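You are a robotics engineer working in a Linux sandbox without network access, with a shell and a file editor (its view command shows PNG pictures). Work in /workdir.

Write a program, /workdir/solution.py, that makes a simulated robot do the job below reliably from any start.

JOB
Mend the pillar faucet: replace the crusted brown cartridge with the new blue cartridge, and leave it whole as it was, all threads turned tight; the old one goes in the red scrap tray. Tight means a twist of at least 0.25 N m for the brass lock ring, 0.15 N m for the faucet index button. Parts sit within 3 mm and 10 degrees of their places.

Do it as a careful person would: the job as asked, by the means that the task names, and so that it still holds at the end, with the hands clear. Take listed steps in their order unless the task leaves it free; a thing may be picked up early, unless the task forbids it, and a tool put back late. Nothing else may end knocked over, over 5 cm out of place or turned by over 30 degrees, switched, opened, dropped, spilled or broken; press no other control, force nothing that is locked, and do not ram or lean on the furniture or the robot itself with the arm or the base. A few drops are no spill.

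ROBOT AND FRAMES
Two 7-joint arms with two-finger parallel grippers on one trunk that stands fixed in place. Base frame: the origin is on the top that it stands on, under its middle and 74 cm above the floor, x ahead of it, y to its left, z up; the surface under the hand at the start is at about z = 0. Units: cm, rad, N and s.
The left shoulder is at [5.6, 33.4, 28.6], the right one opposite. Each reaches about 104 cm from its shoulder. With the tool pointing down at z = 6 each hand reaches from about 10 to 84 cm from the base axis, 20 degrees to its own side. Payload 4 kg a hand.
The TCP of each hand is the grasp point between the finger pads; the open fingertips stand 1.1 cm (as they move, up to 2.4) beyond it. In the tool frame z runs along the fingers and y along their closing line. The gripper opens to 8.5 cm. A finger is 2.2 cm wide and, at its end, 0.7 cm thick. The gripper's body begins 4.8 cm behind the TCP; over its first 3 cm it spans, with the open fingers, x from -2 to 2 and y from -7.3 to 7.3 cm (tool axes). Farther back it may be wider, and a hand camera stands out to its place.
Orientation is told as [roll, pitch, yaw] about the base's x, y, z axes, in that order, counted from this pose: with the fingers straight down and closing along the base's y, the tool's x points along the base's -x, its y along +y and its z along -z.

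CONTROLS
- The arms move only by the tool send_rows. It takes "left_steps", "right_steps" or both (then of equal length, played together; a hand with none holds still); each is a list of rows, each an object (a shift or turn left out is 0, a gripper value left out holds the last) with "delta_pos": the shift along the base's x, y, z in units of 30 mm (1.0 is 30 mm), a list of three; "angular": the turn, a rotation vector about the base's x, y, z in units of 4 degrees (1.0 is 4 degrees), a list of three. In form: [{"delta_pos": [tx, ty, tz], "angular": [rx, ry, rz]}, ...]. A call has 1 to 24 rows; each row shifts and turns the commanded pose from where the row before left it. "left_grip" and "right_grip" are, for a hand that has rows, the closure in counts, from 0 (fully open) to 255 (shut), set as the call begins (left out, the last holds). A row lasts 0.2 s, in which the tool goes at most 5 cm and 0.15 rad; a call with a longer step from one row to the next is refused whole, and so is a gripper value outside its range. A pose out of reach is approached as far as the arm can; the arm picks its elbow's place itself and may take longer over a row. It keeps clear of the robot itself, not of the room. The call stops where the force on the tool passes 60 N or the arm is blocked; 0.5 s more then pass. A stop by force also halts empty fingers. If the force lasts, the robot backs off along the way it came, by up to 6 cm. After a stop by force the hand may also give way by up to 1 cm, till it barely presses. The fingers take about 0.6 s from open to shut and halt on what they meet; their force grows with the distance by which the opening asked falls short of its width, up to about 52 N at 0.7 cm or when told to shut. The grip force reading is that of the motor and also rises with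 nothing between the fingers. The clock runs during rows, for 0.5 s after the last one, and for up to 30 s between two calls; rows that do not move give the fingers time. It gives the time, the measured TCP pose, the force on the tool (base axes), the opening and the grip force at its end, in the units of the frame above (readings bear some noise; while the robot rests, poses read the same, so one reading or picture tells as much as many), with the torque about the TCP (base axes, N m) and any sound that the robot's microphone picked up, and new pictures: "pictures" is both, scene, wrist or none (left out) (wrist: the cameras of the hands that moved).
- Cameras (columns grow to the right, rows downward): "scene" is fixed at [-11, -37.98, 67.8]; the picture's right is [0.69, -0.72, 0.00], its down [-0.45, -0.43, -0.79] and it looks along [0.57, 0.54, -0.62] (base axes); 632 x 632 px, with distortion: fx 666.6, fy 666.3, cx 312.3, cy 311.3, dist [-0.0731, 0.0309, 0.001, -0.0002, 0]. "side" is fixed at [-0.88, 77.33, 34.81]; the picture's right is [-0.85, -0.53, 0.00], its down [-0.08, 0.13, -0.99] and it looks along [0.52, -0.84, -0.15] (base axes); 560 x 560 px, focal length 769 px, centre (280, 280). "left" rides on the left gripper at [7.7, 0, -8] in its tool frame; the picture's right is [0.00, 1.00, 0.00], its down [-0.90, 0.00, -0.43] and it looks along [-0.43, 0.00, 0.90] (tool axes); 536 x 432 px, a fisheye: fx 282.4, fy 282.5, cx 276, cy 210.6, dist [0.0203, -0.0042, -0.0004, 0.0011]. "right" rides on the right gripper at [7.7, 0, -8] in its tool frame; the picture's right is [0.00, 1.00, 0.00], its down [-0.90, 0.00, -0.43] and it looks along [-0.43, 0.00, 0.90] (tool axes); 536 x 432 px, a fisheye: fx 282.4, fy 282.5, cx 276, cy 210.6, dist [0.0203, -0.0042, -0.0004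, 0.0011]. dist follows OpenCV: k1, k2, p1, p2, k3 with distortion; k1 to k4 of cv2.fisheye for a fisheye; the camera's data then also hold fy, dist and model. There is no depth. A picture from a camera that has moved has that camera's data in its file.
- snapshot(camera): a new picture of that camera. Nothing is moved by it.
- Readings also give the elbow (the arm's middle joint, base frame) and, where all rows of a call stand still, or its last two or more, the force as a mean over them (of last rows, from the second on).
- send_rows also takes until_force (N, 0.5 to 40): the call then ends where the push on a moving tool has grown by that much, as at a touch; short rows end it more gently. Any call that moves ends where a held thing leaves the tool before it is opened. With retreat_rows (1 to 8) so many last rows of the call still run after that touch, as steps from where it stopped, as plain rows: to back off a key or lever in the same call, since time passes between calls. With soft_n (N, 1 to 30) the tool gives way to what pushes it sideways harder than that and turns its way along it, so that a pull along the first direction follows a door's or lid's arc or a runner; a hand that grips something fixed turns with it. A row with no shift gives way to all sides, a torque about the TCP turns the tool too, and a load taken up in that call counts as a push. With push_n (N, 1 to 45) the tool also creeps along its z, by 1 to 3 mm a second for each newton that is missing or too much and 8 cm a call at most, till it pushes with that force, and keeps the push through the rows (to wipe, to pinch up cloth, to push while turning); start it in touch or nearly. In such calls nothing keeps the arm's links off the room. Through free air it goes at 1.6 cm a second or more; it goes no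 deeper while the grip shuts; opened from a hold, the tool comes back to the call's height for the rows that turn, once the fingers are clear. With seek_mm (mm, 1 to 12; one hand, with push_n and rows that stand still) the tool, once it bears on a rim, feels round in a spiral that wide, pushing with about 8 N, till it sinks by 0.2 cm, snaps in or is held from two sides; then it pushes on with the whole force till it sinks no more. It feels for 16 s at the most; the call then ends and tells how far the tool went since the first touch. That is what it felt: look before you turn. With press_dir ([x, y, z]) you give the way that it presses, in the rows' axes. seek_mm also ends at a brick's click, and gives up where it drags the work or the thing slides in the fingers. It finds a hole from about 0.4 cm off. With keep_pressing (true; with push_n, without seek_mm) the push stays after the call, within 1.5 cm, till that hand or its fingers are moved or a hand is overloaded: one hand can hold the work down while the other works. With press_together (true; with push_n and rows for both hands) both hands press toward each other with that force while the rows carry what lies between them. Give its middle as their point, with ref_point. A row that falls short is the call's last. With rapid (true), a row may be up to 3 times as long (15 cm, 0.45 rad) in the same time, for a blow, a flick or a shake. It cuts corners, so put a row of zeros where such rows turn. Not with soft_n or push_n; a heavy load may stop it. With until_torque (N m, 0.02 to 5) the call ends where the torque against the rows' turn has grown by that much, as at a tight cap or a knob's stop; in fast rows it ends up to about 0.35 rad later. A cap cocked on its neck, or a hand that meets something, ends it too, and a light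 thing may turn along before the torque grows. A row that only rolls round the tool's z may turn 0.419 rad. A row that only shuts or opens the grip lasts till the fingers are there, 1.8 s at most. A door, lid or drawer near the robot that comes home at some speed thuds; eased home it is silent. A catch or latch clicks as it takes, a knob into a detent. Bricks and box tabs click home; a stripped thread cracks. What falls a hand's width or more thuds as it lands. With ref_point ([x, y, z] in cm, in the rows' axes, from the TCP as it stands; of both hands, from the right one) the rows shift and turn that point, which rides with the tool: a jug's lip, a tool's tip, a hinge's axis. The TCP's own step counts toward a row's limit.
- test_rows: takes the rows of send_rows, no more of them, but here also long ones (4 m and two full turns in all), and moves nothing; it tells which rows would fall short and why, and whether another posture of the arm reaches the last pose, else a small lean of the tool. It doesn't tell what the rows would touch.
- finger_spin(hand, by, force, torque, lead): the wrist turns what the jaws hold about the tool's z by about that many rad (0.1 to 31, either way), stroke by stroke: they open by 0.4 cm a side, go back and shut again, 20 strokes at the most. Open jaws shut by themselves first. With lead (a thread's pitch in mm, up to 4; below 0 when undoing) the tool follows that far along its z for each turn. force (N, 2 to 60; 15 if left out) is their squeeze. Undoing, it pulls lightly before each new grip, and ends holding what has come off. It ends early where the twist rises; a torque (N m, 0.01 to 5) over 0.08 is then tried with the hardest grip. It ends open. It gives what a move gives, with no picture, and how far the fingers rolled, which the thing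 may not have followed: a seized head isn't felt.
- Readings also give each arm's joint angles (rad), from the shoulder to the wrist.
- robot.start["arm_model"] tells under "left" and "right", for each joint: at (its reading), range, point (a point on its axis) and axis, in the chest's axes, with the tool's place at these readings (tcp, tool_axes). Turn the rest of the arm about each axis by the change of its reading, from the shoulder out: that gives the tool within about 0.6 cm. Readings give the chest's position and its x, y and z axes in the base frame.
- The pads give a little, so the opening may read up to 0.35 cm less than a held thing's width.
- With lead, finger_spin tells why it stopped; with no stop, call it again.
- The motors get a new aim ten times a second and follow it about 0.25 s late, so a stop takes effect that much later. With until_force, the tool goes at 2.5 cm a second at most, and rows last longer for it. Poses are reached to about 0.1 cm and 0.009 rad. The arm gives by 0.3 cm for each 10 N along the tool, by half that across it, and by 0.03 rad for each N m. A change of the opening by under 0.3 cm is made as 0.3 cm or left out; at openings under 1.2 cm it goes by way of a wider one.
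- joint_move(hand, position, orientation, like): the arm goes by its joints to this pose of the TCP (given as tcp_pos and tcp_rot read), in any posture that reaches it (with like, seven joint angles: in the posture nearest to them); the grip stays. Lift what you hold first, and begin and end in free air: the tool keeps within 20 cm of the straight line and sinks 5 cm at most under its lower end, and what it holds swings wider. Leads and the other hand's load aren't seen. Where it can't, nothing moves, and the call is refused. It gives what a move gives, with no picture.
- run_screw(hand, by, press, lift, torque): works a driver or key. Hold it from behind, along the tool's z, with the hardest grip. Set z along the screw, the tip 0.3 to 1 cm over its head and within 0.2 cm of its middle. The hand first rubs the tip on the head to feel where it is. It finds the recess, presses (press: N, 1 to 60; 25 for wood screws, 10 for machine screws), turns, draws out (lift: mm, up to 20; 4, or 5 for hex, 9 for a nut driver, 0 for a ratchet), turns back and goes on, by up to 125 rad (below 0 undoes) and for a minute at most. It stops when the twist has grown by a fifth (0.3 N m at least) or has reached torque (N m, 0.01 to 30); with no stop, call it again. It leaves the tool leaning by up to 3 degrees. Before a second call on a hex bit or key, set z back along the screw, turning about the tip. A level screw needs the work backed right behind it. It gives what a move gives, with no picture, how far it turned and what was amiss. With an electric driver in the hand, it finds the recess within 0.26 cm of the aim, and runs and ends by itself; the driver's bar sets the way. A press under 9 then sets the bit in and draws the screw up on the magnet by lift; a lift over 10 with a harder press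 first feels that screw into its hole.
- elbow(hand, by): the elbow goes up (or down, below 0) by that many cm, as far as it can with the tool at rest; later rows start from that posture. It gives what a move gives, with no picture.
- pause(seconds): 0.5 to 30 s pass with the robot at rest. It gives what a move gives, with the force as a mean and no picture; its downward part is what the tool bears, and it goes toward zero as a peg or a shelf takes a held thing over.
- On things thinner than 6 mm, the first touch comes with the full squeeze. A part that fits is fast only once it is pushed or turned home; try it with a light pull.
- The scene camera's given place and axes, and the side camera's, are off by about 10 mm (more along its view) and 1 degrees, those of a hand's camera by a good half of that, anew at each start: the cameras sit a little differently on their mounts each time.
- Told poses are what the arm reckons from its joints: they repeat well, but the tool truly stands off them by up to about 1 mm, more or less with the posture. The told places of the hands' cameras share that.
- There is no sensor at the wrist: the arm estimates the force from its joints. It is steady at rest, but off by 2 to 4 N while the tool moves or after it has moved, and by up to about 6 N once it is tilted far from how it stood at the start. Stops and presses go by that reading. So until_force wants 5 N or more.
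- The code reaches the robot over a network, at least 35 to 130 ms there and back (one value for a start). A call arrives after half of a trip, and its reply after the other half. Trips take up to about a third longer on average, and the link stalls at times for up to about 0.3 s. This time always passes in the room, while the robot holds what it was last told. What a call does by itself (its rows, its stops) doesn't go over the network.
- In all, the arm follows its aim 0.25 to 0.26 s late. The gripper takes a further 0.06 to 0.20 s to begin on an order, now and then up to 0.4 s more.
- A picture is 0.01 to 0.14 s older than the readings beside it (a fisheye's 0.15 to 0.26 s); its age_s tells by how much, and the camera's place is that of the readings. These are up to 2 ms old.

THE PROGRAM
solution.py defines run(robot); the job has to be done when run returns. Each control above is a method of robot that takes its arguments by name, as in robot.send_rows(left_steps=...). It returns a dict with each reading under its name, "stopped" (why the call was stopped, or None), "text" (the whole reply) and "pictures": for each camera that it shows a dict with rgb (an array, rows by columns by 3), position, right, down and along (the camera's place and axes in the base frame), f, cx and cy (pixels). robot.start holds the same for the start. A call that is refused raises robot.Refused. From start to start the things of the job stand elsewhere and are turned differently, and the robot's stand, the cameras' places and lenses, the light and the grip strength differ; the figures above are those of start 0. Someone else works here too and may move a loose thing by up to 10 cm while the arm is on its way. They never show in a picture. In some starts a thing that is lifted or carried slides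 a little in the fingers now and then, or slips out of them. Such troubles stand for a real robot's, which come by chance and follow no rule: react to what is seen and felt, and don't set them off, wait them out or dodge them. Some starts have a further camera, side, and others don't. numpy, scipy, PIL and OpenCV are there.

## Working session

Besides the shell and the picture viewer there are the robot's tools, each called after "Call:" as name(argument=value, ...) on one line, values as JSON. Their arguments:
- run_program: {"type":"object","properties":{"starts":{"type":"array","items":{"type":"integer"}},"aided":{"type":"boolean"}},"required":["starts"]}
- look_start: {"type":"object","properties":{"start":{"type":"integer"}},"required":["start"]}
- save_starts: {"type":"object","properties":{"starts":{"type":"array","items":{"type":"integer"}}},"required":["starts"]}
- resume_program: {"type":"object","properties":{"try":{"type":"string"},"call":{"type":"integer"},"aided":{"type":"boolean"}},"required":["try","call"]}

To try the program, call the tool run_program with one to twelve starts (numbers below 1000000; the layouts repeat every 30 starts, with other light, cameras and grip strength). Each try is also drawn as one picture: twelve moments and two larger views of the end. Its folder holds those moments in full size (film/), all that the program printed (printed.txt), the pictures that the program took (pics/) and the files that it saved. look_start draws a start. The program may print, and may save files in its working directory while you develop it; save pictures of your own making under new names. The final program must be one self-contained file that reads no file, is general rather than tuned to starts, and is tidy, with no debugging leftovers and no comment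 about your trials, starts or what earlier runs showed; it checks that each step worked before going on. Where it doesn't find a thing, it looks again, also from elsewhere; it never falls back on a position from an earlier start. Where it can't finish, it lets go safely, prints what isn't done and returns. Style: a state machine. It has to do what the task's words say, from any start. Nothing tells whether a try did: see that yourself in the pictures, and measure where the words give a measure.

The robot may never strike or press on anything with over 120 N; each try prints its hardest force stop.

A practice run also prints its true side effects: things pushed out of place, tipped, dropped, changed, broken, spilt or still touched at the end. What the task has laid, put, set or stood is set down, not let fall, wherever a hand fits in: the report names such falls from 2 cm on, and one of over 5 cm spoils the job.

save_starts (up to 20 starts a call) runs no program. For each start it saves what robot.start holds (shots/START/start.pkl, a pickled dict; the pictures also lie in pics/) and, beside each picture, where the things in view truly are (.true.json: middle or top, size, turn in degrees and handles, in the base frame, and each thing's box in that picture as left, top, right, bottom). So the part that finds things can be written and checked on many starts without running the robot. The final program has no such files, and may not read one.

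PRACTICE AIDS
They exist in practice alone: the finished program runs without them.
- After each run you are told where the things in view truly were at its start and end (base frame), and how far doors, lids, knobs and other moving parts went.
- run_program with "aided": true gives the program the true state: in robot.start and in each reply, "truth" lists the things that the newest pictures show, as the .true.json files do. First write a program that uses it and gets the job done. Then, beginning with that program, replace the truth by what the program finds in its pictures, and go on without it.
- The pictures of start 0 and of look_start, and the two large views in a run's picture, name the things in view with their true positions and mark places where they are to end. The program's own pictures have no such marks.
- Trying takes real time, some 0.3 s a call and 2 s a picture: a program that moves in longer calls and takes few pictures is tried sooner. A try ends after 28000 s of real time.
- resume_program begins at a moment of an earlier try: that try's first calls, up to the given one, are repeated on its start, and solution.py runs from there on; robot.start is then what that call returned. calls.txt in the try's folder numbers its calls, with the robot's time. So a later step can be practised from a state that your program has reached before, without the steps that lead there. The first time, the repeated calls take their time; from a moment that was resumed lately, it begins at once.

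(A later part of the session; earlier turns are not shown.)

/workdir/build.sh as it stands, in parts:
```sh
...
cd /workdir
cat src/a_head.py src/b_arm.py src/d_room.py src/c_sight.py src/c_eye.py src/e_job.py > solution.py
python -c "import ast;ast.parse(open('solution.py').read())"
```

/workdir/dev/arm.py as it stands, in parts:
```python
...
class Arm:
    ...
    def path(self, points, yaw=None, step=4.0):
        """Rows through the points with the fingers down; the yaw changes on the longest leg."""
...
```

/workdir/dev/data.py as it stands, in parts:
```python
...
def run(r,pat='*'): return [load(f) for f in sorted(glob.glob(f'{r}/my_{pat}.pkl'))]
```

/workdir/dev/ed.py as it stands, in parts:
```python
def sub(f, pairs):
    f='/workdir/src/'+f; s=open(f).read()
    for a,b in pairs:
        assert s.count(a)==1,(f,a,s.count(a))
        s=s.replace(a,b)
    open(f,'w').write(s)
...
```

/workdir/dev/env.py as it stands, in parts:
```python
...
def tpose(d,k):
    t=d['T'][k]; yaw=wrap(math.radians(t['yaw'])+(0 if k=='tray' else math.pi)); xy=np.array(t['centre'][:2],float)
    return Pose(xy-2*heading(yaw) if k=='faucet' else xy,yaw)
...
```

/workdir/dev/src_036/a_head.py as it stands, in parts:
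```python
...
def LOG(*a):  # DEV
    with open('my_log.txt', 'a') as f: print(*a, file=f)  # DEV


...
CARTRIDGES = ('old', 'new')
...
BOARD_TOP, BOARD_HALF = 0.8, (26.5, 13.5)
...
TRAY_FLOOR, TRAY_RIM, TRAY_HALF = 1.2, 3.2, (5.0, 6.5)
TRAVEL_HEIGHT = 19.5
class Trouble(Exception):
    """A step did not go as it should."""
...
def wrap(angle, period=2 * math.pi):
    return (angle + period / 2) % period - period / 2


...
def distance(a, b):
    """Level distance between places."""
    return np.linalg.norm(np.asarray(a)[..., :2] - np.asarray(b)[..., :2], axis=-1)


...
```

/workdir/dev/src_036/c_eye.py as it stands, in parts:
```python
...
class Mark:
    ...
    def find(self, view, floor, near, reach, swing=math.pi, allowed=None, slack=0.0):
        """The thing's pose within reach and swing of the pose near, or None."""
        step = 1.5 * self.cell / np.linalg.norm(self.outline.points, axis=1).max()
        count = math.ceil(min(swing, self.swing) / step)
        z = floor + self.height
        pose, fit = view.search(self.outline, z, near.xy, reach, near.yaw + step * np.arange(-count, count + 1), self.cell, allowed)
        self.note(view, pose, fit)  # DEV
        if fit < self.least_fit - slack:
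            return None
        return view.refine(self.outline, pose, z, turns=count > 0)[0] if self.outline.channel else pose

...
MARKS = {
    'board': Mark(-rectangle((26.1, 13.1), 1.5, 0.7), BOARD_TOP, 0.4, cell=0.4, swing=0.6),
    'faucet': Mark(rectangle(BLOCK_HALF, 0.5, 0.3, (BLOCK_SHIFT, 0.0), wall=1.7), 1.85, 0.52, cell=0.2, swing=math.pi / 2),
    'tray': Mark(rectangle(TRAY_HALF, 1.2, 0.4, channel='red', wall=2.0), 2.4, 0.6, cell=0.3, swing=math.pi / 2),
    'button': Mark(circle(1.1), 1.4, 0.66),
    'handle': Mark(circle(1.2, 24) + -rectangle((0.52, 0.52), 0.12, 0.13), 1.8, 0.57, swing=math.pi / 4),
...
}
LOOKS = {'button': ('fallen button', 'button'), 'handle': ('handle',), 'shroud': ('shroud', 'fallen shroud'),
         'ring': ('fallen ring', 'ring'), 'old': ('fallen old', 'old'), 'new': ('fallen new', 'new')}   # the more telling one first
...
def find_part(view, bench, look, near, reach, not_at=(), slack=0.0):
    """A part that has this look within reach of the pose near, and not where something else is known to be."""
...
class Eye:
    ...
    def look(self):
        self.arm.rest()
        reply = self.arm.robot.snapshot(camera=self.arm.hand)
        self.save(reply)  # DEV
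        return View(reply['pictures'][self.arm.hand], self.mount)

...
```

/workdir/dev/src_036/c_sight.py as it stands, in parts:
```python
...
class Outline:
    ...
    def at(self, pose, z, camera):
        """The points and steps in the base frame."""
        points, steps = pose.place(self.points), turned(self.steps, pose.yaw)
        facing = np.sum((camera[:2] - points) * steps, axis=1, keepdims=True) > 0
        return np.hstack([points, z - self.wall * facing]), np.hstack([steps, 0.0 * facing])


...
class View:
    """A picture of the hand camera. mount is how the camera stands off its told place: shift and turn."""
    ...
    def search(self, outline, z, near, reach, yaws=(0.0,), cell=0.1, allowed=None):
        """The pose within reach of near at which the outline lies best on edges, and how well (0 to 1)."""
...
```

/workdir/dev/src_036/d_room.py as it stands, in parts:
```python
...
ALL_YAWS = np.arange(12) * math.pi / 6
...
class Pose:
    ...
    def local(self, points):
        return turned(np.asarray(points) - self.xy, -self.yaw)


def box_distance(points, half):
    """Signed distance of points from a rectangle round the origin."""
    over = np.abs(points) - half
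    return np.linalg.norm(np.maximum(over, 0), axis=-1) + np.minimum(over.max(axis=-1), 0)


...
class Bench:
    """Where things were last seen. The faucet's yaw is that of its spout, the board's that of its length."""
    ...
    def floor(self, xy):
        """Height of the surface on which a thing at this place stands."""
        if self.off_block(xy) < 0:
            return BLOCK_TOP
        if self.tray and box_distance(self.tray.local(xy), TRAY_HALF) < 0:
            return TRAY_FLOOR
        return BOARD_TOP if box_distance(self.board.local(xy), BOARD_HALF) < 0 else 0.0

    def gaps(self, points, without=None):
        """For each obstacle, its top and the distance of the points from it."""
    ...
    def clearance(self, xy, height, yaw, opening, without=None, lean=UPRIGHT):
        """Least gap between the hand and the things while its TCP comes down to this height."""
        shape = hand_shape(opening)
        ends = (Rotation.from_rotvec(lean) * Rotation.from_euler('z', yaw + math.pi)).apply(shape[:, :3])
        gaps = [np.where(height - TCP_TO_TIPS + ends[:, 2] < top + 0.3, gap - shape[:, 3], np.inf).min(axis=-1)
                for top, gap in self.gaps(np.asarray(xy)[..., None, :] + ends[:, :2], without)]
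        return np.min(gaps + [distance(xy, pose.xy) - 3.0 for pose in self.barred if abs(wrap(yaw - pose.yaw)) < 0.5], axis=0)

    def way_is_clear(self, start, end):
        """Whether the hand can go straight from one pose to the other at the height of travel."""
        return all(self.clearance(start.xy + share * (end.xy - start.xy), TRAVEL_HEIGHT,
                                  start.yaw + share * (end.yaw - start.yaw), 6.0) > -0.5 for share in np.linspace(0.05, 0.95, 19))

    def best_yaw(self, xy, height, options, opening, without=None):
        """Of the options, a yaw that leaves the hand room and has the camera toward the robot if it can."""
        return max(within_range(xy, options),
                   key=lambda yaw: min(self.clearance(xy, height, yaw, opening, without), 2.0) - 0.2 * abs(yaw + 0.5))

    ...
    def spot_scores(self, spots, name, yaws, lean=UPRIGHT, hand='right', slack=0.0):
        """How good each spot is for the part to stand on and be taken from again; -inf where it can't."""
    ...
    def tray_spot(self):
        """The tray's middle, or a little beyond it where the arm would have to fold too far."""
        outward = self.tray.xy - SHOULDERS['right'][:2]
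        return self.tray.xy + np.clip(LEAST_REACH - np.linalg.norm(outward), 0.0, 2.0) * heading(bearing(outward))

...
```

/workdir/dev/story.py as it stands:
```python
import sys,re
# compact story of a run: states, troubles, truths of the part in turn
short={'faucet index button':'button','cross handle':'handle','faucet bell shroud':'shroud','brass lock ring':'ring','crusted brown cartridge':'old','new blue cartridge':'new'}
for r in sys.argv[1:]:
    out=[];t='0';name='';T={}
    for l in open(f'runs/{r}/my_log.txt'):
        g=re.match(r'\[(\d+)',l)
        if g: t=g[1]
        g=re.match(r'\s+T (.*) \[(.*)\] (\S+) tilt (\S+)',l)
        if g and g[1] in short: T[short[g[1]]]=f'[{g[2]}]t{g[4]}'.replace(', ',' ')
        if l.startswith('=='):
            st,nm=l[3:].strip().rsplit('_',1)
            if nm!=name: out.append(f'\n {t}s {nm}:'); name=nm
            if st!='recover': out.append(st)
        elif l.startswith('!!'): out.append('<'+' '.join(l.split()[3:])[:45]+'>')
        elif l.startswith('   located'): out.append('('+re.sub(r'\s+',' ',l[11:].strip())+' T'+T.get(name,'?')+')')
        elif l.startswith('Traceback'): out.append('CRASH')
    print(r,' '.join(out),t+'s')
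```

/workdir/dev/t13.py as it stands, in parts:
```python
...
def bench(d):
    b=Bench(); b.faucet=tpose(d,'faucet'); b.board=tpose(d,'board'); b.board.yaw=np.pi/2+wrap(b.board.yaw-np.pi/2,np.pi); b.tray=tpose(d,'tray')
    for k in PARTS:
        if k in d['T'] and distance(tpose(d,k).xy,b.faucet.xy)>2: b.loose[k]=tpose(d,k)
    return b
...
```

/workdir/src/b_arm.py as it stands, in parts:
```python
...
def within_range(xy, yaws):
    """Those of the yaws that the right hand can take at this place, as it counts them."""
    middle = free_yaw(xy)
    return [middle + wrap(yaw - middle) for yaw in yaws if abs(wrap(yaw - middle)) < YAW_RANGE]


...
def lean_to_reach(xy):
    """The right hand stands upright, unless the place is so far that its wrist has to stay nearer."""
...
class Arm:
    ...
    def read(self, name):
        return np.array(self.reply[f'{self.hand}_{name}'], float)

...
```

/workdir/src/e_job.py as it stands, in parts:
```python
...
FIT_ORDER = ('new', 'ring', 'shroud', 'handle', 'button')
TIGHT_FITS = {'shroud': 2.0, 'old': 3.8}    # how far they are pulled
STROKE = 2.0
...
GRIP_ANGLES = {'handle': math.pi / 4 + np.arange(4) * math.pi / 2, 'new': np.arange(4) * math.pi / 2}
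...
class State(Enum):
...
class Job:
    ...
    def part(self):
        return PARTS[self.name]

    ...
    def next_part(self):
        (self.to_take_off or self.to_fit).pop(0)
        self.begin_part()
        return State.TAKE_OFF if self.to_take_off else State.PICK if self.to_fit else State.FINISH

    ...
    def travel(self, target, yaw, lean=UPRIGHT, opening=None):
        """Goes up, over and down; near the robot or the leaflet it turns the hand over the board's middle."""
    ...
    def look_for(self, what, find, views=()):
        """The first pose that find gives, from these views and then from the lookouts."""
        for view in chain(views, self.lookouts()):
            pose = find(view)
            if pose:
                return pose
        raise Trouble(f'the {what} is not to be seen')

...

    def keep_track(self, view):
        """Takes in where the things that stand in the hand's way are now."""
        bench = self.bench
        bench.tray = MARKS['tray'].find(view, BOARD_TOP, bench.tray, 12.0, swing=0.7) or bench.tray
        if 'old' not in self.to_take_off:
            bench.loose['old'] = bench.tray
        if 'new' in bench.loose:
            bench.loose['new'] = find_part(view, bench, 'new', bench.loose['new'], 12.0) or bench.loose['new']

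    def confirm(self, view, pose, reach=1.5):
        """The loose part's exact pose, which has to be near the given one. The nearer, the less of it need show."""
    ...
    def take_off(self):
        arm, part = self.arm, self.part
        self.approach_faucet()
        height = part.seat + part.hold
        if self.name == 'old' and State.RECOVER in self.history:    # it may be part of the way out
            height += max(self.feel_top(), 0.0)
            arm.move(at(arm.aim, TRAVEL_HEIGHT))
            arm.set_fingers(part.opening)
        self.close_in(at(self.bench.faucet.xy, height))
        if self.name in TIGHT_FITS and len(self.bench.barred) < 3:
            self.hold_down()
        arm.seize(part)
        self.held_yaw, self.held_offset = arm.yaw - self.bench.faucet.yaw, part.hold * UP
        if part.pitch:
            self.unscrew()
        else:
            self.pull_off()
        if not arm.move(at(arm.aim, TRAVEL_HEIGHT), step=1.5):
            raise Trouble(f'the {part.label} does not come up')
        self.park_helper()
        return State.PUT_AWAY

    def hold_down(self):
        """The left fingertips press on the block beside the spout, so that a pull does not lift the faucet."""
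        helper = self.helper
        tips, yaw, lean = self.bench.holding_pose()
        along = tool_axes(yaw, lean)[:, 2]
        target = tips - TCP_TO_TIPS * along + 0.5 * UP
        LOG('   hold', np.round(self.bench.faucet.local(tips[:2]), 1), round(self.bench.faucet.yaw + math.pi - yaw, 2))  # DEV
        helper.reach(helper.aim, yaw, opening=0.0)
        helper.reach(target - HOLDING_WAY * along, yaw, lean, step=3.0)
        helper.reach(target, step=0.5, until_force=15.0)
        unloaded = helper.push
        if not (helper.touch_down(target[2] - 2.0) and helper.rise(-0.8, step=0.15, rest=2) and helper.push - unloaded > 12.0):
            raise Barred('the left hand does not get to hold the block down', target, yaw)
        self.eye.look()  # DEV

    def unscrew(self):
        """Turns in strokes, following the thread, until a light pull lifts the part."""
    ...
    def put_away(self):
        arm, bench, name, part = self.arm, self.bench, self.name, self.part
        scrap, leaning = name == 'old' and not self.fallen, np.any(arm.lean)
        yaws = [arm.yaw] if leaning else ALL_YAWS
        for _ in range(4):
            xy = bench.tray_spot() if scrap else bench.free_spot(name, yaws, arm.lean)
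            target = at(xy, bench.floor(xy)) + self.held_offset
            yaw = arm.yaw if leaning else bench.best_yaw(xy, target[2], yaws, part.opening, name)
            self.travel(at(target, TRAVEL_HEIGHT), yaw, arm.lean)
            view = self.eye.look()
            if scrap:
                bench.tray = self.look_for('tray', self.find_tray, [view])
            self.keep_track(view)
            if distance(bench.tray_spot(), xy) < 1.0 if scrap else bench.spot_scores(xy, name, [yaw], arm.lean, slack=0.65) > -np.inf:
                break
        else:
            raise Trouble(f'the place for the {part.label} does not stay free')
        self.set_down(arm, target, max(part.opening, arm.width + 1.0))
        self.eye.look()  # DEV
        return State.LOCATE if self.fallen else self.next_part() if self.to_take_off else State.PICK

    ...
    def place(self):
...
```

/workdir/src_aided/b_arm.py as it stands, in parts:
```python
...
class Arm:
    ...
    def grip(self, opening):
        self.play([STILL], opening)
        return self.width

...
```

View /workdir/runs/036_start95/film.png

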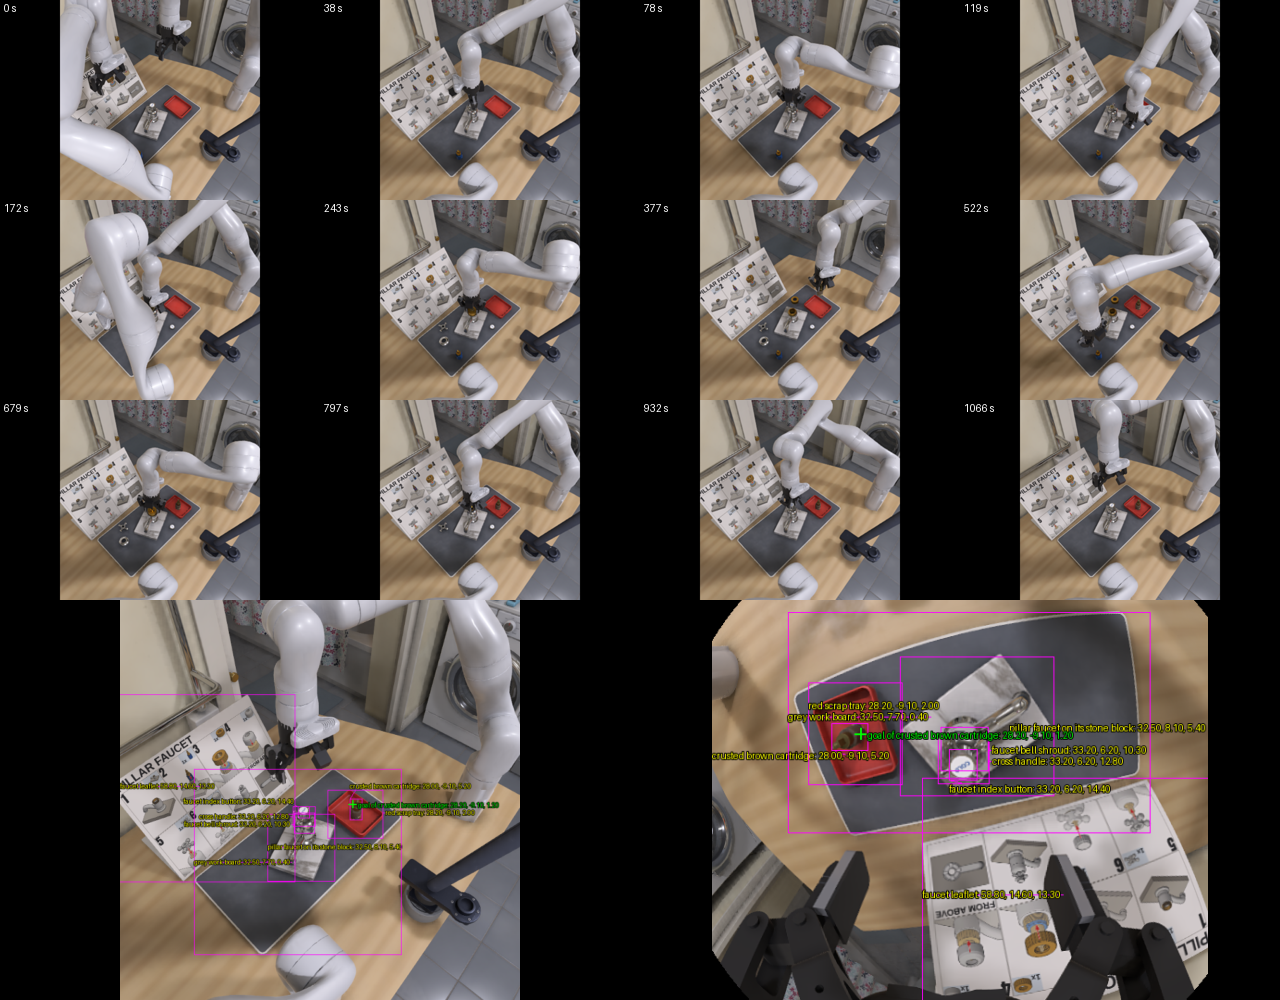

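```bash
cd /workdir && python dev/story.py 036_start95 | cut -c1-170 | head -70
```

```text
036_start95 
 0s button: survey take_off put_away 
 120s handle: take_off put_away 
 150s shroud: take_off put_away 
 219s ring: take_off put_away 
 316s old: take_off put_away 
 389s new: pick place <the part slipped out of the fingers> locate (new [24.59 25.45] 0 T[24.6 25.4 4.8]t0) pick place fasten 
 594s ring: pick place fasten 
 742s shroud: pick place fasten 
 806s handle: pick place fasten 
 842s button: pick <the index button is no longer where it was> locate (button [21.68 -1.09] 1601 T[21.7 -1.2 1.5]t0) pick place fasten 
 1056s None: finish 1065s
```

```bash
cd /workdir && cat > final.sh <<'E'
#!/bin/sh
cd /workdir
python - <<'P'
import re, ast
s=''.join(open('src/'+f).read() for f in 'a_head.py b_arm.py d_room.py c_sight.py c_eye.py e_job.py'.split())
L=[l for l in s.split('\n') if not l.endswith('# DEV')]
s='\n'.join(L)
s=re.sub(r'\n{4,}','\n\n\n',s)
s=re.sub(r'\n{3,}(    \S)',r'\n\n\1',s)
s=s.rstrip('\n')+'\n'
t=ast.parse(s); open('solution.py','w').write(s)
words=re.findall(r'[A-Za-z_]\w*',s)
defs=set()
for n in ast.walk(t):
    if isinstance(n,(ast.FunctionDef,ast.ClassDef)): defs.add(n.name)
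    if isinstance(n,ast.Name) and isinstance(n.ctx,ast.Store): defs.add(n.id)
    if isinstance(n,ast.Attribute) and isinstance(n.ctx,ast.Store): defs.add(n.attr)
    if isinstance(n,ast.arg): defs.add(n.arg)
    if isinstance(n,ast.alias): defs.add(n.asname or n.name)
print('used once:',sorted(d for d in defs if words.count(d)<2))
import builtins
print('undefined:',sorted({n.id for n in ast.walk(t) if isinstance(n,ast.Name) and n.id not in defs and not hasattr(builtins,n.id)}))
for f in ast.walk(t):
    if isinstance(f,ast.FunctionDef):
        st={n.id for n in ast.walk(f) if isinstance(n,ast.Name) and isinstance(n.ctx,ast.Store)}|{a.arg for a in f.args.args}
        ld={n.id for n in ast.walk(f) if isinstance(n,ast.Name) and isinstance(n.ctx,ast.Load)}
        if st-ld-{'_','self'}: print('unused in',f.name,st-ld-{'_','self'})
print(len(s.split('\n')),'lines, longest',max(map(len,s.split('\n'))), 'over 130:',sum(len(l)>130 for l in s.split('\n')))
P
grep -n "DEV\|LOG\|truth\|pickle\|open(" solution.py
E
chmod +x final.sh; ./final.sh; awk 'length>130{print FILENAME":"FNR": "length}' solution.py | tr '\n' ' '
```

```text
used once: ['__add__', '__neg__', 'fasten', 'finish', 'give_up', 'hand_over', 'locate', 'pick', 'pick_fallen', 'put_away', 'recover', 'stand_up', 'survey', 'take_off']
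undefined: ['refusal']
unused in pick {'arm'}
1410 lines, longest 139 over 130: 12
solution.py:251: 132 solution.py:322: 133 solution.py:440: 139 solution.py:566: 131 solution.py:573: 133 solution.py:635: 132 solution.py:667: 132 solution.py:716: 131 solution.py:1011: 136 solution.py:1013: 138 solution.py:1100: 134 solution.py:1326: 131 
```

```bash
cd /workdir && cat dev/data.py | head -40; cat > dev/t22.py <<'E'
from env import *
import env, collections
L=[]; env.LOG=lambda *a: L.append(' '.join(map(str,a)))
fit=lambda: float(L[-1].split('fit')[1][:5])
res=collections.defaultdict(list)
for r in sorted(glob.glob('runs/03[2356]_*')):
    b=None
    first=run(r,'*_survey_*')
    T={}
    for d in first: 
        for k,v in d['T'].items(): T.setdefault(k,v)
    if not all(k in T for k in ('faucet','board','tray')): print('skip',r); continue
    for k in ('button','handle','shroud','ring','old'):
        ds=run(r,'*_put_away_'+k)
        ds=[d for d in ds if d['tcp'][2]<16 and k in d['T']]
        if not ds: continue
        d=ds[0]; dd=dict(T={**T,**d['T']})
        b=Bench(); b.faucet=tpose(dd,'faucet'); b.board=tpose(dd,'board'); b.board.yaw=np.pi/2+wrap(b.board.yaw-np.pi/2,np.pi); b.tray=tpose(dd,'tray')
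        v=View(d,d['mount']); t=tpose(d,k); near=Pose(d['tcp'][:2],t.yaw)
        p=find_part(v,b,k,near,1.5); f=fit()
        o=[f, 9 if p is None else float(distance(p.xy,t.xy))]
        if k=='old':
            q=MARKS['tray'].find(v,BOARD_TOP,b.tray,12.0,swing=0.7); o+=[fit(), 9 if q is None else float(distance(q.xy,b.tray.xy))]
        res[k].append(o)
        if p is None: print(r,k,o)
for k,v in res.items(): v=np.array(v); print(k,len(v),MARKS[k].least_fit,np.percentile(v,[0,5,50,95,100],axis=0).T.round(2).tolist())
E
python dev/t22.py
```

```text
import pickle,glob,sys,numpy as np,re,math,os
NAMES = {'button': 'faucet index button', 'handle': 'cross handle', 'shroud': 'faucet bell shroud', 'ring': 'brass lock ring',
         'old': 'crusted brown cartridge', 'new': 'new blue cartridge', 'tray': 'red scrap tray', 'board': 'grey work board',
         'faucet': 'pillar faucet on its stone block'}
def truths(tr): return {k:t for k,n in NAMES.items() for t in (tr or []) if t['name']==n and 'centre' in t}
def load(f):
    d=pickle.load(open(f,'rb')); d['T']=truths(d.get('truth')); d['file']=f; d['tag']=re.sub(r'.*my_(\d+_)?','',f)[:-4]; return d
def run(r,pat='*'): return [load(f) for f in sorted(glob.glob(f'{r}/my_{pat}.pkl'))]
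runs/032_start65 old [0.5, 9, 0.89, 0.05535989749362117]
runs/033_start65 old [0.5, 9, 0.89, 0.032383415220052836]
runs/036_start91 old [0.48, 9, 0.89, 0.08432183055753475]
runs/036_start98 old [0.48, 9, 0.9, 0.08842535983257734]
button 42 0.66 [[0.76, 0.82, 0.88, 0.9, 0.9], [0.02, 0.02, 0.06, 0.16, 0.19]]
handle 42 0.57 [[0.7, 0.71, 0.79, 0.84, 0.86], [0.01, 0.03, 0.08, 0.16, 0.19]]
shroud 42 0.7 [[0.83, 0.85, 0.88, 0.89, 0.9], [0.01, 0.02, 0.09, 0.21, 0.26]]
ring 41 0.58 [[0.64, 0.73, 0.9, 0.92, 0.92], [0.02, 0.06, 0.14, 0.23, 0.28]]
old 39 0.5 [[0.48, 0.5, 0.6, 0.68, 0.7], [0.02, 0.02, 0.1, 9.0, 9.0], [0.87, 0.88, 0.89, 0.9, 0.91], [0.01, 0.03, 0.09, 0.21, 0.24]]
```

```bash
cd /workdir && awk 'length>128{print FNR": "$0}' solution.py
```

```text
251:         count = max(1, math.ceil(np.linalg.norm(shift) / step - 1e-6), math.ceil((abs(roll) + tip) / (0.41 if only_roll else 0.14)))
322: BACKDROP = [(5.0, 1.5), (12.0, 4.0), (math.inf, 8.0)]   # the leaning leaflet and the rail over it: height, distance behind the board
400:                                   start.yaw + share * (end.yaw - start.yaw), 6.0) > -0.5 for share in np.linspace(0.05, 0.95, 19))
440:         room = np.min([*(gap for _, gap in self.gaps(spots, name)), box_distance(self.tray.local(spots), TRAY_HALF)], axis=0) - part.radius
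566:         slope = sum(np.dot(np.nan_to_num(np.gradient(plan) / (light + 15)).transpose(1, 2, 0), (1, 1j)) ** power for plan in plans)
573:             fit = valid * cv2.matchTemplate(*(np.dstack([a.real, a.imag]).astype(np.float32) for a in (slope, kernel)), cv2.TM_CCORR)
635:         pose, fit = view.search(self.outline, z, near.xy, reach, near.yaw + step * np.arange(-count, count + 1), self.cell, allowed)
667:          'ring': ('fallen ring', 'ring'), 'old': ('fallen old', 'old'), 'new': ('fallen new', 'new')}   # the more telling one first
716:     same = max(([other for other in poses if distance(pose.xy, other.xy) < apart and abs(wrap(pose.yaw - other.yaw, period)) < 0.2]
779:                     pose = mark.find(view, floor, near, 2.5, swing=0.06, slack=0.2) if spread > 1 else Pose(state[6:8], state[8])
1011:         bench.board = self.look_for('board', lambda view: MARKS['board'].find(view, 0.0, Pose(faucet.xy, math.pi / 2), 22.0), views[:1])
1013:         bench.loose['new'] = self.look_for('new cartridge', lambda view: find_part(view, bench, 'new', Pose(view.place[:2]), 30.0), views)
1100:             if distance(bench.tray_spot(), xy) < 1.0 if scrap else bench.spot_scores(xy, name, [yaw], arm.lean, slack=0.65) > -np.inf:
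1122:         angles = [angle for angle in GRIP_ANGLES.get(name, ALL_YAWS) if within_range(bench.faucet.xy, [bench.faucet.yaw + angle])]
1124:         if bench.clearance(pose.xy, floor + part.hold, yaw, part.opening, name) < 0.1 and self.history[-2:-1] != [State.PUT_AWAY]:
1297:         self.travel(at(vantage, TRAVEL_HEIGHT), bench.best_yaw(vantage, TRAVEL_HEIGHT, ALL_YAWS, 8.5), opening=self.part.opening)
1326:         if name not in CARTRIDGES and (np.any(lean_to_reach(xy)) or bench.clearance(xy, target[2], yaw, grip.opening, name) < 0.0):
```

```bash
cd /workdir && python - <<'E'
import sys; sys.path.insert(0,'dev')
from ed import *
sub('b_arm.py',[
("""        count = max(1, math.ceil(np.linalg.norm(shift) / step - 1e-6), math.ceil((abs(roll) + tip) / (0.41 if only_roll else 0.14)))
""","""        most_turn = 0.41 if only_roll else 0.14
        count = max(1, math.ceil(np.linalg.norm(shift) / step - 1e-6), math.ceil((abs(roll) + tip) / most_turn))
""")])
sub('d_room.py',[
("BACKDROP = [(5.0, 1.5), (12.0, 4.0), (math.inf, 8.0)]   # the leaning leaflet and the rail over it: height, distance behind the board",
 "BACKDROP = [(5.0, 1.5), (12.0, 4.0), (math.inf, 8.0)]   # leaflet and towel rail: height, distance behind the board"),
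("""        return all(self.clearance(start.xy + share * (end.xy - start.xy), TRAVEL_HEIGHT,
                                  start.yaw + share * (end.yaw - start.yaw), 6.0) > -0.5 for share in np.linspace(0.05, 0.95, 19))
""","""        way = zip(np.linspace(start.xy, end.xy, 21)[1:-1], np.linspace(start.yaw, end.yaw, 21)[1:-1])
        return all(self.clearance(xy, TRAVEL_HEIGHT, yaw, 6.0) > -0.5 for xy, yaw in way)
"""),
("""        room = np.min([*(gap for _, gap in self.gaps(spots, name)), box_distance(self.tray.local(spots), TRAY_HALF)], axis=0) - part.radius
""","""        off_tray = box_distance(self.tray.local(spots), TRAY_HALF)
        room = np.min([off_tray, *(gap for _, gap in self.gaps(spots, name))], axis=0) - part.radius
"""),
])
sub('c_sight.py',[
("""        slope = sum(np.dot(np.nan_to_num(np.gradient(plan) / (light + 15)).transpose(1, 2, 0), (1, 1j)) ** power for plan in plans)
""","""        gradients = (np.nan_to_num(np.gradient(plan) / (light + 15)) for plan in plans)
        slope = sum((along_x + 1j * along_y) ** power for along_x, along_y in gradients)
"""),
("""            fit = valid * cv2.matchTemplate(*(np.dstack([a.real, a.imag]).astype(np.float32) for a in (slope, kernel)), cv2.TM_CCORR)
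""","""            layers = [np.dstack([field.real, field.imag]).astype(np.float32) for field in (slope, kernel)]
            fit = valid * cv2.matchTemplate(*layers, cv2.TM_CCORR)
"""),
])
sub('c_eye.py',[
("""        z = floor + self.height
        pose, fit = view.search(self.outline, z, near.xy, reach, near.yaw + step * np.arange(-count, count + 1), self.cell, allowed)
""","""        z, yaws = floor + self.height, near.yaw + step * np.arange(-count, count + 1)
        pose, fit = view.search(self.outline, z, near.xy, reach, yaws, self.cell, allowed)
"""),
("LOOKS = {'button'","# The looks that each part can have, the more telling one first.\nLOOKS = {'button'"),
("   # the more telling one first\n","\n"),
("""    same = max(([other for other in poses if distance(pose.xy, other.xy) < apart and abs(wrap(pose.yaw - other.yaw, period)) < 0.2]
                for pose in poses), key=len)
""","""
    def agree(a, b):
        return distance(a.xy, b.xy) < apart and abs(wrap(a.yaw - b.yaw, period)) < 0.2
    same = max(([other for other in poses if agree(pose, other)] for pose in poses), key=len)
"""),
("""                    pose = mark.find(view, floor, near, 2.5, swing=0.06, slack=0.2) if spread > 1 else Pose(state[6:8], state[8])
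""","""                    pose = Pose(state[6:8], state[8])
                    if spread > 1:
                        pose = mark.find(view, floor, near, 2.5, swing=0.06, slack=0.2)
"""),
])
sub('e_job.py',[
("TIGHT_FITS = {'shroud': 2.0, 'old': 3.8}","TIGHT_FITS = {'shroud': 2.0, 'old': 3.8, 'new': 3.8}"),
("if self.name == 'old' and State.RECOVER in self.history:    # it may","if self.name in CARTRIDGES and State.RECOVER in self.history:    # it may"),
("""        bench.board = self.look_for('board', lambda view: MARKS['board'].find(view, 0.0, Pose(faucet.xy, math.pi / 2), 22.0), views[:1])
""","""        crosswise = Pose(faucet.xy, math.pi / 2)
        bench.board = self.look_for('board', lambda view: MARKS['board'].find(view, 0.0, crosswise, 22.0), views[:1])
"""),
("""        bench.loose['new'] = self.look_for('new cartridge', lambda view: find_part(view, bench, 'new', Pose(view.place[:2]), 30.0), views)
""","""        bench.loose['new'] = self.look_for('new cartridge', self.find_new_cartridge, views)
"""),
("""    def keep_track(self, view):
""","""    def find_new_cartridge(self, view):
        return find_part(view, self.bench, 'new', Pose(view.place[:2]), 30.0)

    def keep_track(self, view):
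"""),
("""            if distance(bench.tray_spot(), xy) < 1.0 if scrap else bench.spot_scores(xy, name, [yaw], arm.lean, slack=0.65) > -np.inf:
                break
""","""            if (distance(bench.tray_spot(), xy) < 1.0 if scrap
                    else bench.spot_scores(xy, name, [yaw], arm.lean, slack=0.65) > -np.inf):
                break
"""),
("""        self.eye.look()  # DEV
        return State.LOCATE if self.fallen else self.next_part() if self.to_take_off else State.PICK
""","""        if self.fallen:
            return State.LOCATE
        view = self.eye.look()
        pose = self.confirm(view, bench.loose[name])
        if scrap:
            self.keep_track(view)
            if bench.floor(pose.xy) != TRAY_FLOOR:
                raise Trouble('the old cartridge is not in the tray')
        return self.next_part() if self.to_take_off else State.PICK
"""),
("""        arm, bench, name, part = self.arm, self.bench, self.name, self.part
        view = self.look_down_on""","""        bench, name, part = self.bench, self.name, self.part
        view = self.look_down_on"""),
("""        angles = [angle for angle in GRIP_ANGLES.get(name, ALL_YAWS) if within_range(bench.faucet.xy, [bench.faucet.yaw + angle])]
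""","""        angles = [angle for angle in GRIP_ANGLES.get(name, ALL_YAWS)
                  if within_range(bench.faucet.xy, [bench.faucet.yaw + angle])]
"""),
("""        if bench.clearance(pose.xy, floor + part.hold, yaw, part.opening, name) < 0.1 and self.history[-2:-1] != [State.PUT_AWAY]:
""","""        just_fetched = self.history[-2:-1] == [State.PUT_AWAY]
        if bench.clearance(pose.xy, floor + part.hold, yaw, part.opening, name) < 0.1 and not just_fetched:
"""),
("""        self.travel(at(vantage, TRAVEL_HEIGHT), bench.best_yaw(vantage, TRAVEL_HEIGHT, ALL_YAWS, 8.5), opening=self.part.opening)
""","""        yaw = bench.best_yaw(vantage, TRAVEL_HEIGHT, ALL_YAWS, 8.5)
        self.travel(at(vantage, TRAVEL_HEIGHT), yaw, opening=self.part.opening)
"""),
("""        if name not in CARTRIDGES and (np.any(lean_to_reach(xy)) or bench.clearance(xy, target[2], yaw, grip.opening, name) < 0.0):
""","""        narrow = bench.clearance(xy, target[2], yaw, grip.opening, name) < 0.0
        if name not in CARTRIDGES and (narrow or np.any(lean_to_reach(xy))):
"""),
])
E
python dev/t22.py | tail -5; ./final.sh
```

```text
button 42 0.66 [[0.76, 0.82, 0.88, 0.9, 0.9], [0.02, 0.02, 0.06, 0.16, 0.19]]
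handle 42 0.57 [[0.7, 0.71, 0.79, 0.84, 0.86], [0.01, 0.03, 0.08, 0.16, 0.19]]
shroud 42 0.7 [[0.83, 0.85, 0.88, 0.89, 0.9], [0.01, 0.02, 0.09, 0.21, 0.26]]
ring 41 0.58 [[0.64, 0.73, 0.9, 0.92, 0.92], [0.02, 0.06, 0.14, 0.23, 0.28]]
old 39 0.5 [[0.48, 0.5, 0.6, 0.68, 0.7], [0.02, 0.02, 0.1, 9.0, 9.0], [0.87, 0.88, 0.89, 0.9, 0.91], [0.01, 0.03, 0.09, 0.21, 0.24]]
used once: ['__add__', '__neg__', 'fasten', 'finish', 'give_up', 'hand_over', 'locate', 'pick', 'pick_fallen', 'put_away', 'recover', 'stand_up', 'survey', 'take_off']
undefined: ['refusal']
1436 lines, longest 128 over 130: 0
```

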